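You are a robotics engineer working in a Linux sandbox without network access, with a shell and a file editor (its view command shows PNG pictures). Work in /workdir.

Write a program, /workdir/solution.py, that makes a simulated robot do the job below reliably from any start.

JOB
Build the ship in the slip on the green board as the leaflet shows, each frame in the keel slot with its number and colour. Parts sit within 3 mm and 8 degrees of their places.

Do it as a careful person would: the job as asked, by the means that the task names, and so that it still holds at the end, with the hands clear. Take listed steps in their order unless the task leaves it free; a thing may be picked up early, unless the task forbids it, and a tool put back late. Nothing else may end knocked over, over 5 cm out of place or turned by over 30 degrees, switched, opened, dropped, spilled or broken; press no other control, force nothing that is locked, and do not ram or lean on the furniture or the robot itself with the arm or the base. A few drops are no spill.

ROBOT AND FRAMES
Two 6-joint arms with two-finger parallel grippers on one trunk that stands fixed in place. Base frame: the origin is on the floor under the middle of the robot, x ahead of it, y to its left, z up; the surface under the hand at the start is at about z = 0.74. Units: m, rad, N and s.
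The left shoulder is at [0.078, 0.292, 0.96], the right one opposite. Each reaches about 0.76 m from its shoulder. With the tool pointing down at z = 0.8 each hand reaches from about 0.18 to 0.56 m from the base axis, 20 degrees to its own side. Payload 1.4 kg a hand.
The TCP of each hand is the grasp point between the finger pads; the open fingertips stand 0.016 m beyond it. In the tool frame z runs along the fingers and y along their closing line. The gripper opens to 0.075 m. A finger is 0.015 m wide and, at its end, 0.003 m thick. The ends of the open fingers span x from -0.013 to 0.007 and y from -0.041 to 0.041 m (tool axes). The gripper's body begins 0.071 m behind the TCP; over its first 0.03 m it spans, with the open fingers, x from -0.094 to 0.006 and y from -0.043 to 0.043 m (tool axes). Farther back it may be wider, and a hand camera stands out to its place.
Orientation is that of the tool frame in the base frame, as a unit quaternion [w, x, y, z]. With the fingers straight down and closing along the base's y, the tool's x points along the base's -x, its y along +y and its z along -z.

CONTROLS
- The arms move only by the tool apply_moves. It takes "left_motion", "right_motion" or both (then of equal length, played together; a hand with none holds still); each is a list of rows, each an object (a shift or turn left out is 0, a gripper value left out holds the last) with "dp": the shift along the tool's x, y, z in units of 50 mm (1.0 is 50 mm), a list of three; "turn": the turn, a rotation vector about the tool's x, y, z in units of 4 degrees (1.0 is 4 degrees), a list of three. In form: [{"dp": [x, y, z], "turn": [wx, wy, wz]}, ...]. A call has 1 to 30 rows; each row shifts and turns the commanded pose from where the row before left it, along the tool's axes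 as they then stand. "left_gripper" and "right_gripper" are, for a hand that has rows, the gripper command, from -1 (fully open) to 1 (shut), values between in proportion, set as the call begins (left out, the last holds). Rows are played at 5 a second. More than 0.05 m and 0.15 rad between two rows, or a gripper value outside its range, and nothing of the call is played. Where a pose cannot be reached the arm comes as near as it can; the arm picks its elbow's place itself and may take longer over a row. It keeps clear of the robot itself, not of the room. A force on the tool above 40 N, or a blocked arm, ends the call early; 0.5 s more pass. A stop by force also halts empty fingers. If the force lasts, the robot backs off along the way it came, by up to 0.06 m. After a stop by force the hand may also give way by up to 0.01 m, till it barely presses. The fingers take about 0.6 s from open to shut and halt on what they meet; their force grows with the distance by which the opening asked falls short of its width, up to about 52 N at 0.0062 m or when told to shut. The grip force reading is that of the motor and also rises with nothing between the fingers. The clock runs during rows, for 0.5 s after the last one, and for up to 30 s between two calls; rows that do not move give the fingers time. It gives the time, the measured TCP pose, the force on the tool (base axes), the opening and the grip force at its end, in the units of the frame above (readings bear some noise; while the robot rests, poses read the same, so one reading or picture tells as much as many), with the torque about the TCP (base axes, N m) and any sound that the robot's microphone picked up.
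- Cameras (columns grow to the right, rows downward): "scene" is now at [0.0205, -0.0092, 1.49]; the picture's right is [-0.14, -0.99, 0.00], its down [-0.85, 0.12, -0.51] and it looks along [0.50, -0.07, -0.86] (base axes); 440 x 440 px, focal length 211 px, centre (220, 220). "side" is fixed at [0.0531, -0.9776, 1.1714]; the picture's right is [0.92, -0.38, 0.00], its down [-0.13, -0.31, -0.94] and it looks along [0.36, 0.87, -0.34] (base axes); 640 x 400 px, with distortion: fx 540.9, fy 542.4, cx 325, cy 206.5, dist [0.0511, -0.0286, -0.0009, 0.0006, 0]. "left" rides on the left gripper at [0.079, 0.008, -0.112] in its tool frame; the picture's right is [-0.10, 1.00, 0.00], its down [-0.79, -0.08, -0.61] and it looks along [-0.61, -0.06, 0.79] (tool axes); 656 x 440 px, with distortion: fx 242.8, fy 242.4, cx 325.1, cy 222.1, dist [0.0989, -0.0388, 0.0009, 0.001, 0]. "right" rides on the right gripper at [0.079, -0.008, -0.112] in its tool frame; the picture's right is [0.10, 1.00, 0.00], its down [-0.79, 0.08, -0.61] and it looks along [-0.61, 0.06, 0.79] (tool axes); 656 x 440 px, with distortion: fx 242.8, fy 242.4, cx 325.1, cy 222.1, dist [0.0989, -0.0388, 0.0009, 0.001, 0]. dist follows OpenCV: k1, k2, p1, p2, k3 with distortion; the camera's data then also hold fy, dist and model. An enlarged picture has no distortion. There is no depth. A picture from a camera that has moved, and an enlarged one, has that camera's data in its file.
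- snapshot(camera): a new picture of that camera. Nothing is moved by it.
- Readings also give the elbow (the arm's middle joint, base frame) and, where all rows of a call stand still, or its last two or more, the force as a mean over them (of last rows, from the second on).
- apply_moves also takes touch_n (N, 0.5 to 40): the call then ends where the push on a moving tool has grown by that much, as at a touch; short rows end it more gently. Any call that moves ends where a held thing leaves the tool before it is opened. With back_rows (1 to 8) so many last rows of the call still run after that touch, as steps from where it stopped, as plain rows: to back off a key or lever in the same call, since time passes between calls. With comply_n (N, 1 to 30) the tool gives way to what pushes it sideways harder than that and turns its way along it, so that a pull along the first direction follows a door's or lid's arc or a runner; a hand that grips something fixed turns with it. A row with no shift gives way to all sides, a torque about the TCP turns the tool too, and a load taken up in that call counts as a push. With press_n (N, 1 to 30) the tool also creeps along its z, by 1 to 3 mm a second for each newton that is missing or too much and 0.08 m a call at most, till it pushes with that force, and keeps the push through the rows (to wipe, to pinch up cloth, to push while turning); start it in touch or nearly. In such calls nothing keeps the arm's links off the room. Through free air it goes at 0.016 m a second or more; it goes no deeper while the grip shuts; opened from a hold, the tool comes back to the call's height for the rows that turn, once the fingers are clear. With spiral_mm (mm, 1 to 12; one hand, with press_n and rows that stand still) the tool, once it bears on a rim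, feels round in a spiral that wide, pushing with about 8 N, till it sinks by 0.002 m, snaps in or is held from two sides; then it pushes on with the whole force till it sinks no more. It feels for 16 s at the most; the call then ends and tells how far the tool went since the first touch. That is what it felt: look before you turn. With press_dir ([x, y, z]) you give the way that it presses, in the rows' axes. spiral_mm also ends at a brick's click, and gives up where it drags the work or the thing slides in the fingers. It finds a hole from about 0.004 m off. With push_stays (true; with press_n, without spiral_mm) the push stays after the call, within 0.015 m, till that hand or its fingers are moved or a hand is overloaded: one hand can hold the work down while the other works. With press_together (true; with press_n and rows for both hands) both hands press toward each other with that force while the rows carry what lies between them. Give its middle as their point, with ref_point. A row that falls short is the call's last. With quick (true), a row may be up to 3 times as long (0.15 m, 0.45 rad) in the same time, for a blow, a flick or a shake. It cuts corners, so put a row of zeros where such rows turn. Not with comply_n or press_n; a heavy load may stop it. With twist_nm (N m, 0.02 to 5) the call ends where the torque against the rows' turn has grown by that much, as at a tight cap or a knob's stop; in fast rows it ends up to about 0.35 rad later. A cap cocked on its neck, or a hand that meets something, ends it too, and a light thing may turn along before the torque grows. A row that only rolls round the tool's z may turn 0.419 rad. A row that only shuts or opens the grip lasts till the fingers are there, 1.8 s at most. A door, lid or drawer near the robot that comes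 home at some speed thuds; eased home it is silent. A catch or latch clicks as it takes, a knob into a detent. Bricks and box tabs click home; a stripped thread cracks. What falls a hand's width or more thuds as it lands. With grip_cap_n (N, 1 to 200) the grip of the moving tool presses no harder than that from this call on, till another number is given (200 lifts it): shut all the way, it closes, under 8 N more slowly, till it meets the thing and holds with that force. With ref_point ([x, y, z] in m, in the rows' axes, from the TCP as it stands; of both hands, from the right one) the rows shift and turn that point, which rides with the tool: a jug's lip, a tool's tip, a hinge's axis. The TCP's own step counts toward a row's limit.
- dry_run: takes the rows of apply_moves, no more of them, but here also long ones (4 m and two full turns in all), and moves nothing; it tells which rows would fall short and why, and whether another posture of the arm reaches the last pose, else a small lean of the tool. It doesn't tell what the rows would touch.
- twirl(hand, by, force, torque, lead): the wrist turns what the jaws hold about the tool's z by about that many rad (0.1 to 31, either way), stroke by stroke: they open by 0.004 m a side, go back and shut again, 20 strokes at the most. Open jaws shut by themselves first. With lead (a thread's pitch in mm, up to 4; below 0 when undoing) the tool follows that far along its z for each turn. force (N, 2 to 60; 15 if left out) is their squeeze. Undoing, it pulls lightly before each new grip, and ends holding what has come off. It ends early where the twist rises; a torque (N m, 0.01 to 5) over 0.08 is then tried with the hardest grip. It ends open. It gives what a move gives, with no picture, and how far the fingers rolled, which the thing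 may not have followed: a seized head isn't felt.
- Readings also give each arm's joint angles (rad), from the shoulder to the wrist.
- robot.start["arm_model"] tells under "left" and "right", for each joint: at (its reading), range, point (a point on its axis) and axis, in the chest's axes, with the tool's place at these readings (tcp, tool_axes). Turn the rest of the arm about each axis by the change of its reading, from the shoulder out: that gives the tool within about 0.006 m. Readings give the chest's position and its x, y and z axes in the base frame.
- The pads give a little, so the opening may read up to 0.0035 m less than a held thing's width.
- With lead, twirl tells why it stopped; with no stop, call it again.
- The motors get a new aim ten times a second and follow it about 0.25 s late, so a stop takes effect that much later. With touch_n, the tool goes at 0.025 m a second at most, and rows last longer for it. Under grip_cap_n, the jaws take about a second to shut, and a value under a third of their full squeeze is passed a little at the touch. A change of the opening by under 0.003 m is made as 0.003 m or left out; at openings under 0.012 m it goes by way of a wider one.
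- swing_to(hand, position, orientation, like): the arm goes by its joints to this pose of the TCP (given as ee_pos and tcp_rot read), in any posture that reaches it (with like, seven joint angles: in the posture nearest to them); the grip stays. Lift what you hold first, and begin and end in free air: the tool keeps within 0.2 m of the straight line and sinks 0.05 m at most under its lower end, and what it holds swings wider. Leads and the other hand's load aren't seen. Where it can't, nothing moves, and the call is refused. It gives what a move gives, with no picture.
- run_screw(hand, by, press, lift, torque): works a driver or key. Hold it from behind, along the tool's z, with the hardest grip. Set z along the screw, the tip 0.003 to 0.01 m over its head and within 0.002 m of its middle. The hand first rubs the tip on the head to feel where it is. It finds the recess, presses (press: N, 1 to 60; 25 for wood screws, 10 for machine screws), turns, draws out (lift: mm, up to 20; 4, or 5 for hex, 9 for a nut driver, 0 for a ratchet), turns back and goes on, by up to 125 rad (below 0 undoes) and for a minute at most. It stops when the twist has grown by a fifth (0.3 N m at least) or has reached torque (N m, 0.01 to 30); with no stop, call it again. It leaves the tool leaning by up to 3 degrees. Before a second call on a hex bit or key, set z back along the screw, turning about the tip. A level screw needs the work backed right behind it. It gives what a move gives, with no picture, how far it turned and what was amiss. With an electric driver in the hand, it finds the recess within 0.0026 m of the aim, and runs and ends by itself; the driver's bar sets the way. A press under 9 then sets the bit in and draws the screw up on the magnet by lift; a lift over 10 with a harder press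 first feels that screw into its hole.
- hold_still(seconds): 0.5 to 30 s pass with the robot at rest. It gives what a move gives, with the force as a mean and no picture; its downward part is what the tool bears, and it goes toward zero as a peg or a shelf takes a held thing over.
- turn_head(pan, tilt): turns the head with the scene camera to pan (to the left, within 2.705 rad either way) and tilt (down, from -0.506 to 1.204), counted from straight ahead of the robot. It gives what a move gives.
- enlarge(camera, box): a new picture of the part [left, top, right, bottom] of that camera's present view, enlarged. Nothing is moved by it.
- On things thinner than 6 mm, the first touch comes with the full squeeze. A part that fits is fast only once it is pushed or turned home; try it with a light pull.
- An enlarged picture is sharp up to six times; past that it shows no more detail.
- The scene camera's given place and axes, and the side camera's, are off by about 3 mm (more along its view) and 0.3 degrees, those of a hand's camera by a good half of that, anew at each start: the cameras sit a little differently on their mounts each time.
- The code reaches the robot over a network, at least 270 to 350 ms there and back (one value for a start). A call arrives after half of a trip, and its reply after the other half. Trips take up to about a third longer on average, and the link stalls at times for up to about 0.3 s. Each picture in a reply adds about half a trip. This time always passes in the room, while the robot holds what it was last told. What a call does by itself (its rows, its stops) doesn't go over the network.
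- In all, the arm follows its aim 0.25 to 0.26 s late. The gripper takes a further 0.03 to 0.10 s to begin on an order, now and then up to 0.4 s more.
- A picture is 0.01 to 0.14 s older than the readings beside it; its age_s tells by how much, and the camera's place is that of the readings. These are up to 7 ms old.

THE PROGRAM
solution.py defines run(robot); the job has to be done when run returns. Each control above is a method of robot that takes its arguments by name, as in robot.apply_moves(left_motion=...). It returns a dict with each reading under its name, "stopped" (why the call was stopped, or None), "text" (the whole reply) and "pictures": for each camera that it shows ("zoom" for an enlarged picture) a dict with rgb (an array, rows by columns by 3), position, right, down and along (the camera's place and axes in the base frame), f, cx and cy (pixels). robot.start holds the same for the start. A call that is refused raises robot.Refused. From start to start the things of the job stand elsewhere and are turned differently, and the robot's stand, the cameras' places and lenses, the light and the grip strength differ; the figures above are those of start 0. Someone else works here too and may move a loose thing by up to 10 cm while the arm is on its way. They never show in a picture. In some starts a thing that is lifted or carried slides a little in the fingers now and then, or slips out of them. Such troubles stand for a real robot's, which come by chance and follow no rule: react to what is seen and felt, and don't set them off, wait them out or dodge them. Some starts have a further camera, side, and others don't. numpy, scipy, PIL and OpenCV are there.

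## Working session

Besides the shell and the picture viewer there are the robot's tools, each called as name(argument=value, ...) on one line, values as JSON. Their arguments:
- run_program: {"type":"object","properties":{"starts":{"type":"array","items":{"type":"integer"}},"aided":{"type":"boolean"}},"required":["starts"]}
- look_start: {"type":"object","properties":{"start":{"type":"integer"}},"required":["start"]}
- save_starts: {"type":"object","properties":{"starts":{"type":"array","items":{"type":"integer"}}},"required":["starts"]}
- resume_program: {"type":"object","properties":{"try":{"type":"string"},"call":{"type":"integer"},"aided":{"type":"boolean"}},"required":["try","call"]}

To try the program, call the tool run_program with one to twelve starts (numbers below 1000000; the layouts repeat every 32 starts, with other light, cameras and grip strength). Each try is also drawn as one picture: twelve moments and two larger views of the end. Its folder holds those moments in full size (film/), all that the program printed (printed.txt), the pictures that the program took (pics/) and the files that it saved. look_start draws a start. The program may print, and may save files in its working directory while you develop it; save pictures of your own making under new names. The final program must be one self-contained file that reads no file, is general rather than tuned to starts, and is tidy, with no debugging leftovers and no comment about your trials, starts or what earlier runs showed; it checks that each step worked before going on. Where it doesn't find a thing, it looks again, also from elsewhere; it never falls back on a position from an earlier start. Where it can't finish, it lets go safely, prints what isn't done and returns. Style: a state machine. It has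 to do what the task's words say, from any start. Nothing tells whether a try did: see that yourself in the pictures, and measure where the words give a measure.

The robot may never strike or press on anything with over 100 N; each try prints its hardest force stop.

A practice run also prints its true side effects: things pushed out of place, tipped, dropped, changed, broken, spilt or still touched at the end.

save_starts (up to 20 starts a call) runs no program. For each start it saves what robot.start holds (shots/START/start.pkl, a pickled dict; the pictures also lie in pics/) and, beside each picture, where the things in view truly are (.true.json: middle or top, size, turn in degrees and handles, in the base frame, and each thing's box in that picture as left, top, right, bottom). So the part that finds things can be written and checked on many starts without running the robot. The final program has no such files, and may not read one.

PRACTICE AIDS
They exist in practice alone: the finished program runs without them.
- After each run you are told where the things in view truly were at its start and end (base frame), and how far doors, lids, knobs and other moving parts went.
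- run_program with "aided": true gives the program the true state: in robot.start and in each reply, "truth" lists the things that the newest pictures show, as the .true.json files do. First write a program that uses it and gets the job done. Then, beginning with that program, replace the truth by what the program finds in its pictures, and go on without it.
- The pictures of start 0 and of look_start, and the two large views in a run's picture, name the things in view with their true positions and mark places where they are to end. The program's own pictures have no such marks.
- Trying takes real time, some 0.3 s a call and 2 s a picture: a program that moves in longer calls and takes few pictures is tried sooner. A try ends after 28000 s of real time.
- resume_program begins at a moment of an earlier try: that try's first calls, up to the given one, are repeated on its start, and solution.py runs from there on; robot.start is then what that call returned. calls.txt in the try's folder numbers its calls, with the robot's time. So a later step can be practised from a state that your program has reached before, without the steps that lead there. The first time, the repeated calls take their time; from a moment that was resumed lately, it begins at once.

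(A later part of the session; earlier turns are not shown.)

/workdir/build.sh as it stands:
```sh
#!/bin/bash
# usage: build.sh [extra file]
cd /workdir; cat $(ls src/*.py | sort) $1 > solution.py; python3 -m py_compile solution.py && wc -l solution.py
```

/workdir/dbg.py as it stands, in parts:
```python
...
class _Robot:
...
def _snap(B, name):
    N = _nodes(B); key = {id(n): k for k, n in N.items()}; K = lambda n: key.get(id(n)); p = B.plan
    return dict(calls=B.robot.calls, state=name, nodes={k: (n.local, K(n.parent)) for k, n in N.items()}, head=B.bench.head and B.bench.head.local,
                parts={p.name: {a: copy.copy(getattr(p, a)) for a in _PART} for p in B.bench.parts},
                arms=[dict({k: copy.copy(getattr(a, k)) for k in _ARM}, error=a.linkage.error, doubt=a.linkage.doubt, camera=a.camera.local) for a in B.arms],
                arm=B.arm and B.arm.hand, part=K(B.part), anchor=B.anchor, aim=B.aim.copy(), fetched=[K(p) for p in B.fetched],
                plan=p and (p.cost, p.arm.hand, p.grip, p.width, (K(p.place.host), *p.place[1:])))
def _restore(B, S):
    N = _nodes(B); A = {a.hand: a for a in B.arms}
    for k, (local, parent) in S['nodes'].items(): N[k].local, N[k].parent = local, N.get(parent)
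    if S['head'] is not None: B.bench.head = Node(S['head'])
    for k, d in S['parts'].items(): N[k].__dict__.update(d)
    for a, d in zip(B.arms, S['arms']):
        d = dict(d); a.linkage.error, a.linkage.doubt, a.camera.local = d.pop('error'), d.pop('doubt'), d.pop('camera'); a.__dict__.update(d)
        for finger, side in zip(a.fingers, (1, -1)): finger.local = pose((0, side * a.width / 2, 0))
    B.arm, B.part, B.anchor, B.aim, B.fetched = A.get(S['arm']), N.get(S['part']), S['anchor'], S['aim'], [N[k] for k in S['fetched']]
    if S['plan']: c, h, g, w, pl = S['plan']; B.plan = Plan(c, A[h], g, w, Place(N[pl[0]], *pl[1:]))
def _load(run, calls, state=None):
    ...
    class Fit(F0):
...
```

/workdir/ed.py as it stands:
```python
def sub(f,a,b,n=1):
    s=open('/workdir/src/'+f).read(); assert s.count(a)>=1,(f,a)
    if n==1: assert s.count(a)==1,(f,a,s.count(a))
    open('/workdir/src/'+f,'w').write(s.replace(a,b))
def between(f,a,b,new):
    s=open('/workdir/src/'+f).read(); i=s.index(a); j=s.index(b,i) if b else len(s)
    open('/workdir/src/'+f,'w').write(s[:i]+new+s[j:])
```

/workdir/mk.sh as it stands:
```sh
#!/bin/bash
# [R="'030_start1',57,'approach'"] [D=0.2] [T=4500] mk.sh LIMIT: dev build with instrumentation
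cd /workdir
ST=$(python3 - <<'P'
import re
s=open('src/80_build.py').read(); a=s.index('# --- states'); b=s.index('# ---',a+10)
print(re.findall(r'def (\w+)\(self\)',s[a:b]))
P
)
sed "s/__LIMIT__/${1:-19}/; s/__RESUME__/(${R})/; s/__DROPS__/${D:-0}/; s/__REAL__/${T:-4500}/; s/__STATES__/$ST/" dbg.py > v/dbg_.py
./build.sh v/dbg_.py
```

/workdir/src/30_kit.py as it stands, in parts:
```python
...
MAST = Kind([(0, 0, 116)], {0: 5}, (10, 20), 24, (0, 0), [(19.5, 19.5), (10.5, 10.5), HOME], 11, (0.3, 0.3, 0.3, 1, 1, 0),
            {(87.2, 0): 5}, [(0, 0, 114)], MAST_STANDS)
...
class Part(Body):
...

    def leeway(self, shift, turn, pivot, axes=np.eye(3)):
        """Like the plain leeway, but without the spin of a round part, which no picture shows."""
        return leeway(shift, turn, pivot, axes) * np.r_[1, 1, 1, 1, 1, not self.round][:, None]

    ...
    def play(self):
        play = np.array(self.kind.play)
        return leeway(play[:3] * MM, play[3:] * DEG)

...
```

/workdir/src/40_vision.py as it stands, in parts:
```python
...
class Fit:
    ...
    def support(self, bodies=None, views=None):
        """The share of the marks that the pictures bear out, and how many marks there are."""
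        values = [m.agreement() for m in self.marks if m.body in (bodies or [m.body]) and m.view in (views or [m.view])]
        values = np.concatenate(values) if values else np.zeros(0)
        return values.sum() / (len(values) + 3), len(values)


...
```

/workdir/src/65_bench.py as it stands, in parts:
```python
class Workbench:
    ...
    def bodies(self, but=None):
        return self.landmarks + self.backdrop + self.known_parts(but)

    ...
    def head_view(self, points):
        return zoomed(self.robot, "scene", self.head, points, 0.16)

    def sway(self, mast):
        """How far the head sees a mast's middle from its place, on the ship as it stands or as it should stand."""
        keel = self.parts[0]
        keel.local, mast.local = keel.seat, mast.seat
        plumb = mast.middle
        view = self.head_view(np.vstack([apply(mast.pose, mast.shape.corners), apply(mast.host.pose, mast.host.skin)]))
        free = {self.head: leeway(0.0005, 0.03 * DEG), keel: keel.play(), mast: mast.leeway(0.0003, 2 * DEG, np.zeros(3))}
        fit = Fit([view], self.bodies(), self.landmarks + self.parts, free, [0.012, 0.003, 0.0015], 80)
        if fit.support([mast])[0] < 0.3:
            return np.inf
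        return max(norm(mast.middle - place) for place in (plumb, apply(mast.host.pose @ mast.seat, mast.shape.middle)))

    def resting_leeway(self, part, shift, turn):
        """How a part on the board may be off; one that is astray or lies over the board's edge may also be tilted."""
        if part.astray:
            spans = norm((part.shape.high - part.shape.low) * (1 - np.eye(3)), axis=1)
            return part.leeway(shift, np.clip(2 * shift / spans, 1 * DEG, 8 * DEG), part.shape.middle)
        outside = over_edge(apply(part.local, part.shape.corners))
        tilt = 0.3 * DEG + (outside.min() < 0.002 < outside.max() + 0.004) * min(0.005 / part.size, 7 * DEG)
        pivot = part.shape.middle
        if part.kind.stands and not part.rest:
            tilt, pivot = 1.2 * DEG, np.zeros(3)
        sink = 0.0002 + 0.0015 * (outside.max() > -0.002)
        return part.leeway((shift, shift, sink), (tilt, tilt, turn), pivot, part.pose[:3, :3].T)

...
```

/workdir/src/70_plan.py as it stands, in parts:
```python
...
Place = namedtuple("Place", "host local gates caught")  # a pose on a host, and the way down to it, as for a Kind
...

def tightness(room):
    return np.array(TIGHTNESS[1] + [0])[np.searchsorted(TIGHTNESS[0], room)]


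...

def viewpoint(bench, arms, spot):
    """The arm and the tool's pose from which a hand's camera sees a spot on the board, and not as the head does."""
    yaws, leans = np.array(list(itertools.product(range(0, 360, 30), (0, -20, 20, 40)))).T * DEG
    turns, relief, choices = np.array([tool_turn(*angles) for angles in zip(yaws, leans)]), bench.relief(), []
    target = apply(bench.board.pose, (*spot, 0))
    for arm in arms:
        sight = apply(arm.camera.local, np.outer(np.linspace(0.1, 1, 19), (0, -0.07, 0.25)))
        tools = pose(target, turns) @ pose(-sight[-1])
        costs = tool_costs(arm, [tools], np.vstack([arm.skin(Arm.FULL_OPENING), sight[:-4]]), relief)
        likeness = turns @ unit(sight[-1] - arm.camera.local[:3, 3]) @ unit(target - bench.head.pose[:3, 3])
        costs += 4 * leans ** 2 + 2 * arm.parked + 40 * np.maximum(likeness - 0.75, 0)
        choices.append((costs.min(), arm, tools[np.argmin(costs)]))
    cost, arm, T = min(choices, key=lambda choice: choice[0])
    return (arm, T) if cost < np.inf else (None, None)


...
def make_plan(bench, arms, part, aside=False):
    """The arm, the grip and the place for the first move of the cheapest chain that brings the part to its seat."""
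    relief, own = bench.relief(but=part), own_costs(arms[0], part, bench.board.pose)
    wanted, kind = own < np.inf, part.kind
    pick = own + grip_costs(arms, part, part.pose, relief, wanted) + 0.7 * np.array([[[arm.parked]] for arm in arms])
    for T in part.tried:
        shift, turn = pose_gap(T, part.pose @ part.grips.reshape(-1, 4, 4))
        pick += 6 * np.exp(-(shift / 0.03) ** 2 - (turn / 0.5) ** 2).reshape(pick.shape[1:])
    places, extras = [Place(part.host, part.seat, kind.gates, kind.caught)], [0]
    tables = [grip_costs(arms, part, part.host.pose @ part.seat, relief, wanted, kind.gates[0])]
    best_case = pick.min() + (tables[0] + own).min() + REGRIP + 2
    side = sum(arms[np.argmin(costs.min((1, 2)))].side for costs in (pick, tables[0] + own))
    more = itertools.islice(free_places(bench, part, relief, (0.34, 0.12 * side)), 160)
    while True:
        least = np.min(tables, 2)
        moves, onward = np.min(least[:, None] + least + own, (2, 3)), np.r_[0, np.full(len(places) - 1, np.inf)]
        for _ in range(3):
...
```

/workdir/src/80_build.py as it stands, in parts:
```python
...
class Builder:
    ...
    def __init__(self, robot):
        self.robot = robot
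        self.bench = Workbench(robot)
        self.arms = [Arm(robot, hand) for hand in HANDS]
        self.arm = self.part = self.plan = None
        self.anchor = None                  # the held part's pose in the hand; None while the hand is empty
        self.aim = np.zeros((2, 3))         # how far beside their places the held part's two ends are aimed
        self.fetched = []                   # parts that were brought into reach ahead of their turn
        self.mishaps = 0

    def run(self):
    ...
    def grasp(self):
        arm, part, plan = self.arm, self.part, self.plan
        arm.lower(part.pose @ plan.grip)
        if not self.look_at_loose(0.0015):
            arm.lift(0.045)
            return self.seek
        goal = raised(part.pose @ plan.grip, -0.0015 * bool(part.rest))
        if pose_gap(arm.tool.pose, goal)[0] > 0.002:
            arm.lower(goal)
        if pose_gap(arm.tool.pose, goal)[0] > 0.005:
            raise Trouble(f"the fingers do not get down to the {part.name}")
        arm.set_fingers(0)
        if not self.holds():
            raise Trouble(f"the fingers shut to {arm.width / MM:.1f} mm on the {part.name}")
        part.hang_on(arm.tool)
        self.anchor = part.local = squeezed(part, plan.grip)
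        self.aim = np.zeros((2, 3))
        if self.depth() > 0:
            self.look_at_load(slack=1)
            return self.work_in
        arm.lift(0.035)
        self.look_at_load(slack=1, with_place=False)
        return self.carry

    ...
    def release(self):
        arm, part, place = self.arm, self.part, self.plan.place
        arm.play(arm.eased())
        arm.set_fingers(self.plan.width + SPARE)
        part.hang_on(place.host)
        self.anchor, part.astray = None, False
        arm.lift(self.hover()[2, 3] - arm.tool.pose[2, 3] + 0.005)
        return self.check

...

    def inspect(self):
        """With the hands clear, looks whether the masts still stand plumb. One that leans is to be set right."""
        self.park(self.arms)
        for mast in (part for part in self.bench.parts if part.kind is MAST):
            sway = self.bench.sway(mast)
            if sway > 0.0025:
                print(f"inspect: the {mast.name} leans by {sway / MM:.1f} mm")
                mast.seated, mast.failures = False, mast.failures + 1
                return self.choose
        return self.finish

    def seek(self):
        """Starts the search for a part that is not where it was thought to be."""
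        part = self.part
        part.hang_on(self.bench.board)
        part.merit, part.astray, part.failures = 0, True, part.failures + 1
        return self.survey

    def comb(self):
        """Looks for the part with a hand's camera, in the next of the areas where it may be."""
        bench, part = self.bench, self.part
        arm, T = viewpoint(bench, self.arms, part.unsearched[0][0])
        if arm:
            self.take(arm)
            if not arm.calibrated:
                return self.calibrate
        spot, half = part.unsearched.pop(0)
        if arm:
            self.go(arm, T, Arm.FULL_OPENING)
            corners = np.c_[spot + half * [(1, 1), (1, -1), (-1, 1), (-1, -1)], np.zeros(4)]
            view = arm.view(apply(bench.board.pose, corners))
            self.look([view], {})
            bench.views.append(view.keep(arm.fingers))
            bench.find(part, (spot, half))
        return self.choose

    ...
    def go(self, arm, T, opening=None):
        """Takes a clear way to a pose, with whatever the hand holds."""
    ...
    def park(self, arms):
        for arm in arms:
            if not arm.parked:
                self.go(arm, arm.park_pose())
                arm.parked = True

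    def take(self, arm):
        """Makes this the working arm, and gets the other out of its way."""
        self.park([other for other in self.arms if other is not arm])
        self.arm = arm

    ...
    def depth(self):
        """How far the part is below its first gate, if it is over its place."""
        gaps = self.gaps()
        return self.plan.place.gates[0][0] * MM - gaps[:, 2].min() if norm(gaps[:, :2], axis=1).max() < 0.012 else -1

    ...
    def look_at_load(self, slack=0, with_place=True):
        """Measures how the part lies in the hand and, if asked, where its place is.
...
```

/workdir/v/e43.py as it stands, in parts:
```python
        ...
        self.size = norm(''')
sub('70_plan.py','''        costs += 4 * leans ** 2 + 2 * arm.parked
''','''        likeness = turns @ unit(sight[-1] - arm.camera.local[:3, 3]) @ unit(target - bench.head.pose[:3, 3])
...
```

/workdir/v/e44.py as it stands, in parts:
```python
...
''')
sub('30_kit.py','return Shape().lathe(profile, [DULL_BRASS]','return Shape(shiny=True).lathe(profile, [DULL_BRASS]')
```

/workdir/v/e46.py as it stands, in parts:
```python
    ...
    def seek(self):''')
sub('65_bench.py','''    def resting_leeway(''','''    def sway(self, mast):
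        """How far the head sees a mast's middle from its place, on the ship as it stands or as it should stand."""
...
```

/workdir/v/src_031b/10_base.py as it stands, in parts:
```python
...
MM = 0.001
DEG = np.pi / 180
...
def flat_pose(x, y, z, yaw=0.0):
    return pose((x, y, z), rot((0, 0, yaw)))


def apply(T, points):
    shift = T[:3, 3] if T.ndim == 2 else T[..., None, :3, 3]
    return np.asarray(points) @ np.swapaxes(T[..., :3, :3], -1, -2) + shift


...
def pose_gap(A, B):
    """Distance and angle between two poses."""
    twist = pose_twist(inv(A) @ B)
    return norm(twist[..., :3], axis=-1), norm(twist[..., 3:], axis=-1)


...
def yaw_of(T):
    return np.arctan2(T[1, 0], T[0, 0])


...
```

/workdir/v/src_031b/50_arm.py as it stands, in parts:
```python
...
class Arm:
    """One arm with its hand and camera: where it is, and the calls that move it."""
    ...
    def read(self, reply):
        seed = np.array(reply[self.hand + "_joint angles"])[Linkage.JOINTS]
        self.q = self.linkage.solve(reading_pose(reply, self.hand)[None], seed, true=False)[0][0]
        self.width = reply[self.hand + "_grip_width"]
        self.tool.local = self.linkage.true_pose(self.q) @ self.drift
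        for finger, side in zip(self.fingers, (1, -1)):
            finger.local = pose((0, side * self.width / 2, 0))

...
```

View /workdir/v/m.png

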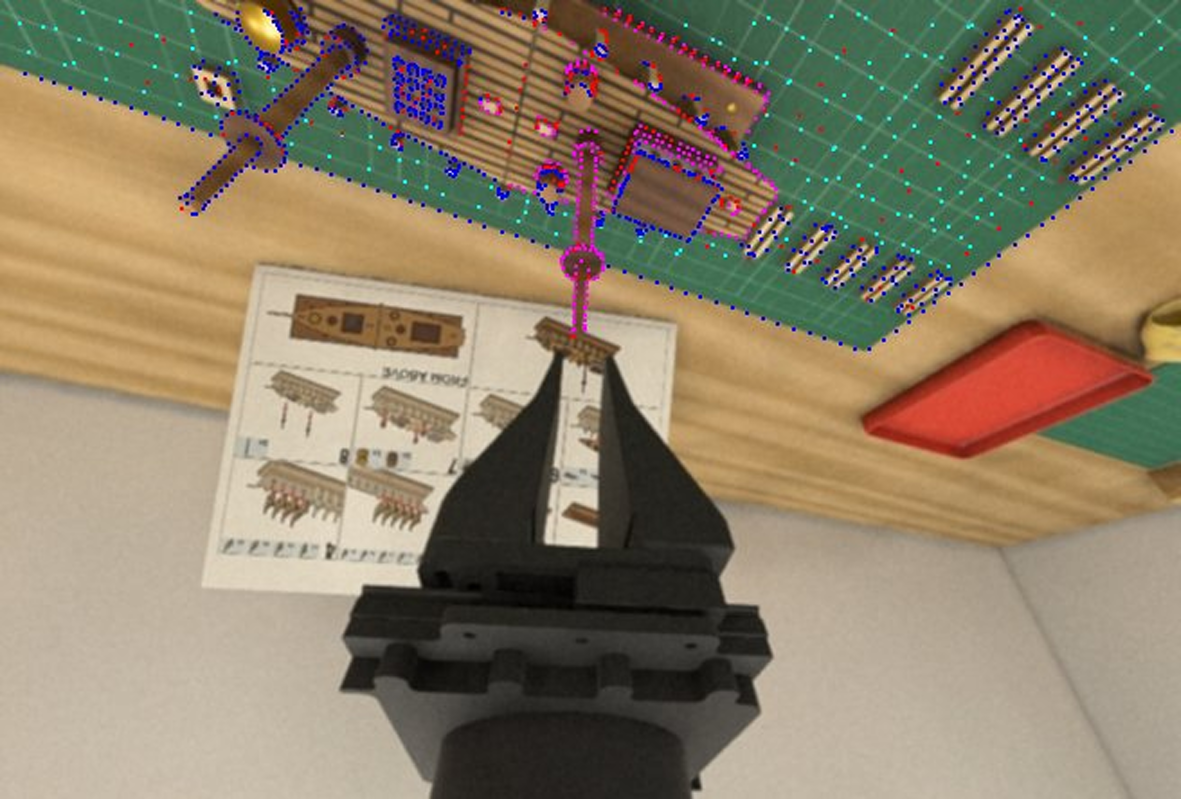

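```bash
cd /workdir && cat > v/e47.py <<'EOF'
import sys; sys.path.insert(0,'.')
from ed import *
sub('30_kit.py','''    def leeway(self, shift, turn, pivot, axes=np.eye(3)):''','''    def twin(self, T, like):
        """Of the poses in which the part looks as it does at T, the one that is turned most like another."""
        yaw, step = yaw_of(inv(T) @ like), 2 * np.pi / self.kind.turns
        return T @ flat_pose(0, 0, 0, yaw if self.round else step * np.rint(yaw / step))

    def leeway(self, shift, turn, pivot, axes=np.eye(3)):''')
sub('80_build.py','''        if self.depth() > 0:
            self.look_at_load(slack=1)
            return self.work_in
''','''        lying = inv(plan.place.host.pose) @ part.pose
        local = part.twin(plan.place.local, lying)
        if self.depth() > 0 and pose_gap(local, lying)[1] < 20 * DEG:       # it is part of the way in already
            self.plan = plan._replace(place=plan.place._replace(local=local))
            self.look_at_load(slack=1)
            return self.work_in
''')
sub('80_build.py','''        self.mishaps = 0
''','''        self.uninspected = []               # parts on deck that were not looked at since the hand last let go
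        self.mishaps = 0
''')
sub('80_build.py','''        self.anchor, part.astray = None, False
''','''        self.anchor, part.astray = None, False
        self.uninspected = [other for other in self.bench.parts if other.host.parent is self.bench.parts[0]]
''')
between('80_build.py','    def inspect(self):','    def seek(self):','''    def inspect(self):
        """With the hands clear, looks whether all that stands on deck is still there, and the masts are plumb."""
        self.park(self.arms)
        while self.uninspected:
            part = self.part = self.uninspected.pop()
            sway = self.bench.sway(part)
            if sway == np.inf:
                return self.look_closer
            if sway > 0.0025 and part.kind is MAST:
                print(f"inspect: the {part.name} leans by {sway / MM:.1f} mm")
                part.seated, part.failures = False, part.failures + 1
                return self.choose
        return self.finish

    def look_closer(self):
        """Brings a hand's camera to a part that the head does not make out in its seat."""
        part = self.part
        part.seated = False
        arm, T = viewpoint(self.bench, [arm for arm in self.arms if arm.calibrated], part.middle)
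        if not arm:
            return self.seek
        self.take(arm)
        self.go(arm, T, Arm.FULL_OPENING)
        self.plan = self.plan._replace(place=seat_of(part))
        return self.check

''')
sub('80_build.py','viewpoint(bench, self.arms, part.unsearched[0][0])','viewpoint(bench, self.arms, apply(bench.board.pose, (*part.unsearched[0][0], 0)))')
sub('70_plan.py','''def viewpoint(bench, arms, spot):
    """The arm and the tool's pose from which a hand's camera sees a spot on the board, and not as the head does."""''','''def viewpoint(bench, arms, target):
    """The arm and the tool's pose from which a hand's camera sees a point, and not as the head does."""''')
sub('70_plan.py','''    target = apply(bench.board.pose, (*spot, 0))
''','')
sub('70_plan.py','''places, extras = [Place(part.host, part.seat, kind.gates, kind.caught)], [0]''','''places, extras = [seat_of(part)], [0]''')
sub('70_plan.py','''def tightness(room):''','''def seat_of(part):
    return Place(part.host, part.seat, part.kind.gates, part.kind.caught)


def tightness(room):''')
between('65_bench.py','    def sway(self, mast):','    def resting_leeway(','''    def sway(self, part):
        """How far the head sees a part's middle from its place, on the ship as it stands or as it should stand."""
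        keel = self.parts[0]
        keel.local, part.local = keel.seat, part.seat
        plumb = part.middle
        view = self.head_view(np.vstack([apply(part.pose, part.shape.corners), apply(part.host.pose, part.host.skin)]))
        free = {self.head: leeway(0.0005, 0.03 * DEG), keel: keel.play(), part: part.leeway(0.0003, 2 * DEG, np.zeros(3))}
        fit = Fit([view], self.bodies(), self.landmarks + self.parts, free, [0.012, 0.003, 0.0015], 80)
        if fit.support([part])[0] < 0.4:
            return np.inf
        return max(norm(part.middle - place) for place in (plumb, apply(part.host.pose @ part.seat, part.shape.middle)))

''')
EOF
cat ed.py; python3 v/e47.py && python3 - <<'EOF'
s=open('/workdir/dbg.py').read()
s=s.replace("fetched=[K(p) for p in B.fetched],","fetched=[K(p) for p in B.fetched], uninspected=[K(p) for p in B.uninspected],")
s=s.replace("    if S['plan']: c, h","    B.uninspected = [N[k] for k in S['uninspected']] if 'uninspected' in S else B.bench.parts[12:]\n    if S['plan']: c, h")
open('/workdir/dbg.py','w').write(s)
EOF
grep -n "def inspect" -A32 src/80_build.py | head -40; R="'033_start19',591,'choose'" ./mk.sh 19
```

```text
def sub(f,a,b,n=1):
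    s=open('/workdir/src/'+f).read(); assert s.count(a)>=1,(f,a)
    if n==1: assert s.count(a)==1,(f,a,s.count(a))
    open('/workdir/src/'+f,'w').write(s.replace(a,b))
def between(f,a,b,new):
    s=open('/workdir/src/'+f).read(); i=s.index(a); j=s.index(b,i) if b else len(s)
    open('/workdir/src/'+f,'w').write(s[:i]+new+s[j:])
215:    def inspect(self):
216-        """With the hands clear, looks whether all that stands on deck is still there, and the masts are plumb."""
217-        self.park(self.arms)
218-        while self.uninspected:
219-            part = self.part = self.uninspected.pop()
220-            sway = self.bench.sway(part)
221-            if sway == np.inf:
222-                return self.look_closer
223-            if sway > 0.0025 and part.kind is MAST:
224-                print(f"inspect: the {part.name} leans by {sway / MM:.1f} mm")
225-                part.seated, part.failures = False, part.failures + 1
226-                return self.choose
227-        return self.finish
228-
229-    def look_closer(self):
230-        """Brings a hand's camera to a part that the head does not make out in its seat."""
231-        part = self.part
232-        part.seated = False
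233-        arm, T = viewpoint(self.bench, [arm for arm in self.arms if arm.calibrated], part.middle)
234-        if not arm:
235-            return self.seek
236-        self.take(arm)
237-        self.go(arm, T, Arm.FULL_OPENING)
238-        self.plan = self.plan._replace(place=seat_of(part))
239-        return self.check
240-
241-    def seek(self):
242-        """Starts the search for a part that is not where it was thought to be."""
243-        part = self.part
244-        part.hang_on(self.bench.board)
245-        part.merit, part.astray, part.failures = 0, True, part.failures + 1
246-        return self.survey
247-
2330 solution.py
```

```bash
cd /workdir && R="'031_start19',562,'choose'" ./mk.sh 19
```

```text
2330 solution.py
```

resume_program(try="031_start19", call=562)

```text
start 19: the program ran to its end; ended at 1436 s after 95 calls; force stops 0; side effects: none; picture: runs/034_start19/film.png
truly, at the start (base frame, m): plywood keel middle [0.33, -0.196, 0.783], turned -90.0 degrees; number one frame middle [0.37, 0.169, 0.773], turned -90.0 degrees; number two frame middle [0.51, 0.123, 0.773], turned -90.0 degrees; number three frame middle [0.37, 0.077, 0.773], turned -90.0 degrees; number four frame middle [0.51, 0.215, 0.773], turned -90.0 degrees; number five frame middle [0.37, 0.215, 0.773], turned -90.0 degrees; number six frame middle [0.51, 0.077, 0.773], turned -90.0 degrees; number seven frame middle [0.37, 0.123, 0.773], turned -90.0 degrees; number eight frame middle [0.51, 0.169, 0.773], turned -90.0 degrees; number nine frame middle [0.51, 0.031, 0.773], turned -90.0 degrees; aft deck middle [0.61, -0.503, 0.754], turned 142.0 degrees; fore deck middle [0.426, -0.554, 0.755], turned -124.0 degrees; white deckhouse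 middle [0.277, -0.467, 0.759], turned -70.0 degrees; cargo grating middle [0.258, -0.301, 0.754], turned -31.0 degrees; brass capstan middle [0.4, -0.434, 0.756], turned -7.0 degrees; water cask middle [0.589, 0.03, 0.755], turned -128.0 degrees
truly, at the end (base frame, m): plywood keel middle [0.47, -0.201, 0.797], turned -90.0 degrees; number one frame middle [0.47, -0.065, 0.803], turned -90.0 degrees; number two frame middle [0.47, -0.095, 0.803], turned -90.0 degrees; number three frame middle [0.47, -0.125, 0.803], turned -90.0 degrees; number four frame middle [0.47, -0.155, 0.803], turned -90.0 degrees; number five frame middle [0.47, -0.185, 0.803], turned -90.0 degrees; number six frame middle [0.47, -0.215, 0.803], turned -90.0 degrees; number seven frame middle [0.47, -0.245, 0.803], turned -90.0 degrees; number eight frame middle [0.47, -0.275, 0.803], turned -90.0 degrees; number nine frame middle [0.47, -0.305, 0.803], turned -90.0 degrees; aft deck middle [0.47, -0.106, 0.831], turned -90.0 degrees; fore deck middle [0.47, -0.262, 0.831], turned -90.0 degrees; white deckhouse middle [0.47, -0.1, 0.839], turned -90.0 degrees; cargo grating middle [0.47, -0.232, 0.835], turned 0.0 degrees; brass capstan middle [0.47, -0.297, 0.836], turned 121.0 degrees; water cask middle [0.445, -0.159, 0.835], turned -141.0 degrees
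inspect: the fore mast leans by 3.3 mm
inspect: the aft mast leans by 4.2 mm
inspect: the fore mast leans by 5.7 mm
The ship is built.
```

```bash
cd /workdir; sed 's/| cam [^|]*//' runs/034_start19/log.txt | cut -c1-230 | tail -n +18
```

```text
   f009 v1 tool[-0.  -0.4  0. ][0.1 0.  0.1] st 0.80/1039 | keel 0.65/57 [-0.   0.1 -0.1][ 0.   2.3 -0. ] | fore deck 0.72/141 [ 0.1  0.1 -0.4][0.  0.7 0.3] | fore mast 0.83/83 [-0.2  0.   0. ][0.  0.1 0. ]
      gate 10.5 f009 [ 1.6 -0.4 16.1] r[-0.8 -2.9 -0. ] aim [-0.4  0.1] d [-2.1 -0.  -5.4] F [1.3 0.3 3.9] w 4.8
   f010 v1 tool[0.3 0.5 0.5][-0.1 -0.1 -0.1] st 0.81/996 | keel 0.70/52 [0.  0.1 0. ][0.  1.5 0. ] | fore deck 0.68/137 [ 0.2  0.1 -0.4][ 0.  -0.   0.4] | fore mast 0.77/85 [-0.2 -0.   0.1][-0.  0.  0.]
      gate 10.5 f010 [-0.7 -0.2  8.1] r[ 0.4  1.6 -0. ] aim [-1.2  0.2] d [0.3 0.8 1.8] F [ 2.8 -0.3  0.1] w 4.8
   f011 v1 tool[ 0.  -0.1 -0.5][0.1 0.  0.1] st 0.81/1000 | keel 0.71/53 [ 0.  -0.  -0.1][0. 1. 0.] | fore deck 0.72/153 [ 0.1 -0.  -0.3][ 0.  -0.4  0.3] | fore mast 0.81/80 [0. 0. 0.][-0.  -0.1  0. ]
      gate -2 f011 [-0.2 -0.2  0.2] r[ 0.2  0.1 -0. ] aim [-1.2  0.2] d [-1.8  0.5 -1.7] F [2.1 0.9 2.6] w 4.8
[584 t=1262 real=123 cpu=15] straighten fore mast
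   f012 v1 tool[ 0.  -0.4  0.2][ 0.1 -0.   0. ] st 0.80/1009 | keel 0.71/58 [-0.  0. -0.][ 0.   0.6 -0. ] | fore deck 0.70/161 [ 0.1  0.  -0.4][-0.   0.   0.3] | fore mast 0.81/81 [-0.3  0.1  0. ][0.1 0.1 0. ]
   f013 v1 tool[-0.1 -0.1 -0.1][0. 0. 0.] st 0.80/1014 | keel 0.66/56 [ 0.   0.  -0.1][ 0.   0.6 -0. ] | fore deck 0.70/163 [ 0.1  0.  -0.4][-0.  -0.   0.4] | fore mast 0.80/81 [-0.1  0.  -0. ][ 0. -0.  0.]
[588 t=1269 real=146 cpu=17] release fore mast
[591 t=1276 real=157 cpu=17] check fore mast
   f014 v1 tool[-0.4  0.6 -0.5][-0.   0.  -0.1] st 0.81/1016 | keel 0.69/52 [ 0.   0.  -0.1][ 0.  -0.3  0. ] | fore deck 0.72/136 [ 0.1 -0.  -0.4][ 0.1 -0.1  0.4] | fore mast 0.81/100 [ 0.2 -0.2  0.2][-1.1 -2.3 -0. ]
[592 t=1276 real=159 cpu=18] choose fore mast
[592 t=1276 real=159 cpu=18] inspect fore mast
   f015 head | keel 0.77/52 [ 0.1 -0.8  0.2  0.   0.1 -0. ] | fore mast 0.84/72 [ 0.1  0.1  0.  -0.  -2.8  0. ]
   SWAY fore mast 3.3
[594 t=1282 real=164 cpu=19] choose fore mast
   plan fore mast right cost 2.0 spot [ -0.   0. 116.] lean 14 to fore deck [ 0. -7.  4.]
[594 t=1282 real=164 cpu=20] approach fore mast
   f016 v2 tool[ 0.2 -0.6 -0. ][-0.1  0.   0. ] st 0.71/2634 | keel 0.68/17 [ 0.4  0.3 -0.2][-0.   0.2 -0. ] | fore deck 0.73/150 [-0.2 -0.1 -0.2][ 0.1 -0.6  0.3] | fore mast 0.72/103 [0.4 0.1 0.2][-0.3  0.1  0. ]
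[597 t=1289 real=174 cpu=23] grasp fore mast
   f017 v1 tool[-0.   0.4  0.2][-0.1 -0.1 -0.1] st 0.76/1324 | keel 0.65/14 [ 0.4  0.1 -0.1][-0.   0.3 -0. ] | fore deck 0.71/142 [-0.3 -0.1 -0.1][ 0.1 -0.6  0.2] | fore mast 0.68/111 [0.1 0.2 0.1][ 0.1 -0.1  0. ]
   f018 v1 tool[-0.3  0.4  0.2][ 0.1 -0.  -0. ] st 0.75/1428 | keel 0.68/12 [ 0.4  0.  -0. ][-0.  -0.3 -0. ] | fore deck 0.72/147 [-0.3 -0.2 -0.1][ 0.1 -0.5  0.2] | fore mast 0.58/82 [-0.2  0.7  0.4][ 0.5 -0.1  0. ]
   f019 v1 tool[-0.   0.1  0. ][ 0. -0. -0.] st 0.75/1425 | keel 0.67/12 [ 0.4  0.  -0. ][-0.  -0.4 -0. ] | fore deck 0.72/146 [-0.3 -0.2 -0.1][ 0.1 -0.5  0.2] | fore mast 0.60/83 [0.1 0.5 0.4][ 0.4 -0.3  0. ]
[602 t=1307 real=193 cpu=27] work_in fore mast
      gate 0 f019 [0.8 1.7 0.4] r[ 0.3 -2.5  0.1] aim [0. 0.] d [ 0.1 -0.2  1.7] F [ 0.7 -0.2  0.3] w 4.5
[602 t=1307 real=193 cpu=27] straighten fore mast
   f020 v1 tool[-0.6 -0.  -0.4][-0.  0.  0.] st 0.76/1455 | keel 0.64/12 [ 0.5 -0.  -0.1][ 0. -0. -0.] | fore deck 0.69/142 [-0.3 -0.3 -0.1][ 0.1 -0.4  0.2] | fore mast 0.56/86 [-0.3  0.2 -0. ][ 0.1  0.2 -0. ]
[604 t=1314 real=212 cpu=29] release fore mast
[607 t=1322 real=227 cpu=29] check fore mast
   f021 v1 tool[ 0.3 -0.4  0.3][0.  0.1 0. ] st 0.76/1450 | keel 0.56/16 [ 0.5  0.  -0.1][ 0.   0.3 -0. ] | fore deck 0.71/143 [-0.2 -0.3 -0.1][ 0.1 -0.6  0.2] | fore mast 0.75/98 [0.1 0.1 0.3][-0.   0.3 -0. ]
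[608 t=1322 real=229 cpu=30] choose fore mast
[608 t=1322 real=229 cpu=30] inspect fore mast
   f022 head | keel 0.73/55 [ 0.1 -0.3  0.1  0.   0.5  0. ] | fore mast 0.87/78 [ 0.  -0.   0.   0.   0.2  0. ]
   SWAY fore mast 1.7
   f023 head | keel 0.59/25 [ 0.2 -0.3  0.2 -0.   0.2  0. ] | aft mast 0.80/70 [ 0.   0.1 -0.   0.1 -3.4  0. ]
   SWAY aft mast 4.2
[611 t=1329 real=239 cpu=32] choose aft mast
   plan aft mast right cost 2.2 spot [ -0.   0. 116.] lean 14 to aft deck [  0. -39.   4.]
[611 t=1329 real=239 cpu=32] approach aft mast
   f024 v2 tool[-1.1 -0.5  0.2][-0.   0.2 -0. ] st 0.73/2510 | keel 0.50/25 [ 0.2 -0.  -0. ][ 0.1  0.4 -0. ] | aft deck 0.70/216 [-0.3 -0.3  0.1][ 0.2 -0.4 -0.1] | aft mast 0.82/97 [ 0.8  0.2 -0.2][-0.2 -0.1  0. ]
[614 t=1337 real=248 cpu=35] grasp aft mast
   f025 v1 tool[0.9 1.3 0.7][ 0.   0.2 -0.2] st 0.74/813 | keel 0.56/24 [0. 0. 0.][0.  0.2 0. ] | aft deck 0.68/221 [-0.1 -0.3  0. ][ 0.1  0.  -0.1] | aft mast 0.71/111 [ 0.1 -0.1  0.2][-0.  -0.2  0. ]
   f026 v1 tool[-0.6  0.8 -0.9][ 0.  -0.2 -0.1] st 0.73/762 | keel 0.55/19 [ 0.   0.1 -0.1][ 0.  -0.2 -0. ] | aft deck 0.69/200 [-0.1 -0.1 -0. ][ 0.1 -0.1 -0.1] | aft mast 0.64/79 [-1.5 -0.3 -0.9][-0.2  0.3  0. ]
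   f027 v1 tool[ 0.1  0.3 -0.1][ 0.1 -0.   0. ] st 0.73/766 | keel 0.59/20 [ 0.   0.1 -0. ][ 0.  -0.4 -0. ] | aft deck 0.68/200 [-0.1 -0.1 -0. ][ 0.1  0.1 -0.1] | aft mast 0.66/77 [-0.4  0.1 -0.9][ 0.1 -0.3  0. ]
[619 t=1353 real=266 cpu=38] work_in aft mast
      gate 0 f027 [0.5 0.3 0.3] r[-0.5 -3.2  0.1] aim [0. 0.] d [0.7 0.1 0.8] F [-1.9 -0.3  0.7] w 4.5
[619 t=1353 real=266 cpu=38] straighten aft mast
   f028 v1 tool[ 0.2  0.5 -0.1][ 0.2 -0.1  0. ] st 0.73/819 | keel 0.57/25 [-0.   0.2 -0. ][0.  0.7 0. ] | aft deck 0.64/212 [-0.2 -0.1  0.2][ 0.1  0.4 -0.1] | aft mast 0.60/82 [ 0.5  0.4 -0.1][ 0.2 -0.2 -0. ]
   f029 v1 tool[ 0.2 -0.2 -0.4][ 0.  -0.1  0.1] st 0.73/828 | keel 0.56/23 [-0.   0.3 -0. ][ 0.   0.4 -0. ] | aft deck 0.64/214 [-0.2 -0.2  0.1][ 0.1  0.1 -0. ] | aft mast 0.60/82 [ 0.1  0.2 -0. ][ 0.1 -0.  -0. ]
   f030 v1 tool[0.1 0.1 0.5][-0.  0.  0.] st 0.72/840 | keel 0.51/25 [ 0.   0.2 -0. ][ 0.   0.3 -0. ] | aft deck 0.66/215 [-0.2 -0.2  0.1][ 0.1  0.3 -0. ] | aft mast 0.64/77 [-0.1  0.2 -0. ][ 0.1  0.  -0. ]
[625 t=1366 real=307 cpu=41] release aft mast
[628 t=1373 real=327 cpu=41] check aft mast
   f031 v1 tool[-0.2 -0.5 -0.5][ 0.1 -0.   0.1] st 0.74/872 | keel 0.49/25 [-0.   0.3 -0.1][ 0.  -0.1 -0. ] | aft deck 0.69/207 [-0.3 -0.3  0.2][0.  0.2 0. ] | aft mast 0.78/95 [0.2 0.3 0.1][-0.3 -0.3 -0. ]
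[629 t=1373 real=329 cpu=42] choose aft mast
[629 t=1373 real=329 cpu=42] inspect aft mast
   f032 head | keel 0.78/49 [ 0.3 -0.4  0.1 -0.   0.3  0.1] | fore mast 0.86/78 [ 0.  -0.1  0.  -0.2  3.7  0. ]
   SWAY fore mast 5.7
[631 t=1379 real=334 cpu=43] choose fore mast
   plan fore mast right cost 2.2 spot [  0.   0. 116.] lean 14 to fore deck [ 0. -7.  4.]
[631 t=1379 real=335 cpu=43] approach fore mast
   f033 v2 tool[-0.8 -0.3  0. ][-0.   0.1 -0. ] st 0.74/2772 | keel 0.61/52 [ 0.7 -0.2 -0.1][-0. -0. -0.] | fore deck 0.59/164 [ 0.1 -0.3 -0.7][ 0.  -0.1  0.4] | fore mast 0.81/101 [-0.3  0.1  0.6][ 0.  -0.2 -0. ]
[634 t=1385 real=344 cpu=47] grasp fore mast
   f034 v1 tool[ 0.   0.5 -0.3][0.2 0.  0.1] st 0.79/1035 | keel 0.64/56 [ 0.1  0.1 -0.1][0.  0.1 0. ] | fore deck 0.67/154 [ 0.1 -0.2 -0.3][ 0.1 -0.2  0.4] | fore mast 0.73/109 [ 0.1 -0.1  0.2][-0.2 -0.1 -0. ]
   f035 v1 tool[-0.2  0.4 -0.5][0.  0.1 0. ] st 0.80/1034 | keel 0.66/57 [ 0.   0.1 -0.1][ 0. -0. -0.] | fore deck 0.68/153 [ 0.1 -0.  -0.5][ 0.1 -0.2  0.4] | fore mast 0.77/83 [ 0.2  0.2 -0.4][ 0.  -0.1 -0. ]
   f036 v1 tool[-0.2  0.3 -0.3][0.1 0.1 0. ] st 0.79/1037 | keel 0.64/54 [ 0.   0.1 -0.1][ 0.  0. -0.] | fore deck 0.66/151 [ 0.1 -0.1 -0.5][ 0.1 -0.2  0.4] | fore mast 0.75/83 [-0.1  0.1 -0.7][-0.   0.1 -0. ]
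[639 t=1402 real=364 cpu=50] work_in fore mast
      gate 0 f036 [-0.3 -0.1  1.3] r[-0.4  3.4 -0.1] aim [0. 0.] d [-0.4  0.2 -0.7] F [-0.5  0.5 -0.2] w 4.8
   f037 v1 tool[-0.   0.1  0.2][-0.  -0.1  0.1] st 0.80/1021 | keel 0.60/57 [ 0. -0. -0.][ 0.   0.1 -0. ] | fore deck 0.70/161 [ 0.1 -0.1 -0.5][ 0.  -0.3  0.4] | fore mast 0.75/81 [-0.5  0.1 -0. ][ 0.1  0.2 -0. ]
      gate -2 f037 [ 0.1 -0.3  0.6] r[ 0.1 -0.3  0.2] aim [0. 0.] d [-1.9  0.6 -3. ] F [ 1.2 -0.4  2.1] w 4.5
[641 t=1408 real=385 cpu=51] straighten fore mast
   f038 v1 tool[-0.1 -0.4 -0.1][-0.1 -0.  -0. ] st 0.81/1012 | keel 0.67/53 [ 0.   0.  -0.1][ 0.  -0.2  0. ] | fore deck 0.71/164 [-0.  -0.2 -0.2][-0.  -0.   0.4] | fore mast 0.77/84 [-0.7  0.2 -0.1][0.1 0.3 0. ]
   f039 v1 tool[-0.  -0.1  0. ][ 0.1 -0.  -0. ] st 0.81/1024 | keel 0.70/56 [ 0.  -0.  -0.1][0.  0.3 0. ] | fore deck 0.71/169 [-0.  -0.2 -0.2][0.  0.1 0.4] | fore mast 0.77/80 [-0.4  0.2 -0. ][0.1 0.2 0. ]
[645 t=1414 real=407 cpu=53] release fore mast
[648 t=1422 real=417 cpu=53] check fore mast
   f040 v1 tool[-0.2  0.6 -0.1][-0.   0.1 -0.1] st 0.80/1073 | keel 0.65/55 [-0.  -0.  -0.1][0.  0.1 0. ] | fore deck 0.65/155 [ 0.  -0.2 -0.3][ 0.  -0.2  0.4] | fore mast 0.82/97 [ 0.1 -0.1  0.3][-0.2  0.2  0. ]
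[649 t=1422 real=418 cpu=54] choose fore mast
[649 t=1422 real=418 cpu=54] inspect fore mast
   f041 head | keel 0.76/52 [ 0.1 -0.7  0.2 -0.   0.1 -0. ] | fore mast 0.88/77 [-0.  -0.1  0.   0.1  0.2  0. ]
   SWAY fore mast 1.1
   f042 head | keel 0.56/24 [ 0.1 -0.6  0.2 -0.   0.1  0. ] | aft mast 0.85/72 [ 0.   0.  -0.  -0.1 -0.3 -0. ]
   SWAY aft mast 0.4
   f043 head | keel 0.75/54 [ 0.1 -0.8  0.1  0.   0.2  0. ] | capstan 0.50/46 [ 0.   0.1 -0.  -0.8  0.4  0. ]
   SWAY capstan 0.7
   f044 head | keel 0.52/27 [ 0.1 -0.6  0.2 -0.   0.1  0. ] | near cask 0.62/31 [-0.2  0.2 -0.2 -0.9  0.5  0. ]
   SWAY near cask 0.4
   f045 head | keel 0.51/27 [ 0.1 -0.5  0.1 -0.   0.1  0. ] | far cask 0.70/22 [-0.1  0.  -0.1  0.1  0.1  0. ]
   SWAY far cask 0.6
   f046 head | keel 0.78/54 [ 0.1 -0.7  0.1  0.   0.2  0. ] | grating 0.96/185 [ 0.  -0.1  0.   0.7 -0.   0.2]
   SWAY grating 1.0
   f047 head | keel 0.56/26 [ 0.1 -0.5  0.1  0.   0.2  0. ] | deckhouse 0.84/121 [ 0.2 -0.1  0.2  0.1 -1.   0.2]
   SWAY deckhouse 0.7
[657 t=1427 real=435 cpu=61] finish deckhouse
```

```bash
cd /workdir && ./mk.sh 19 && cp -r src v/src_035 && grep -n "^RESUME" solution.py
```

```text
2330 solution.py
2193:RESUME = ()
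```

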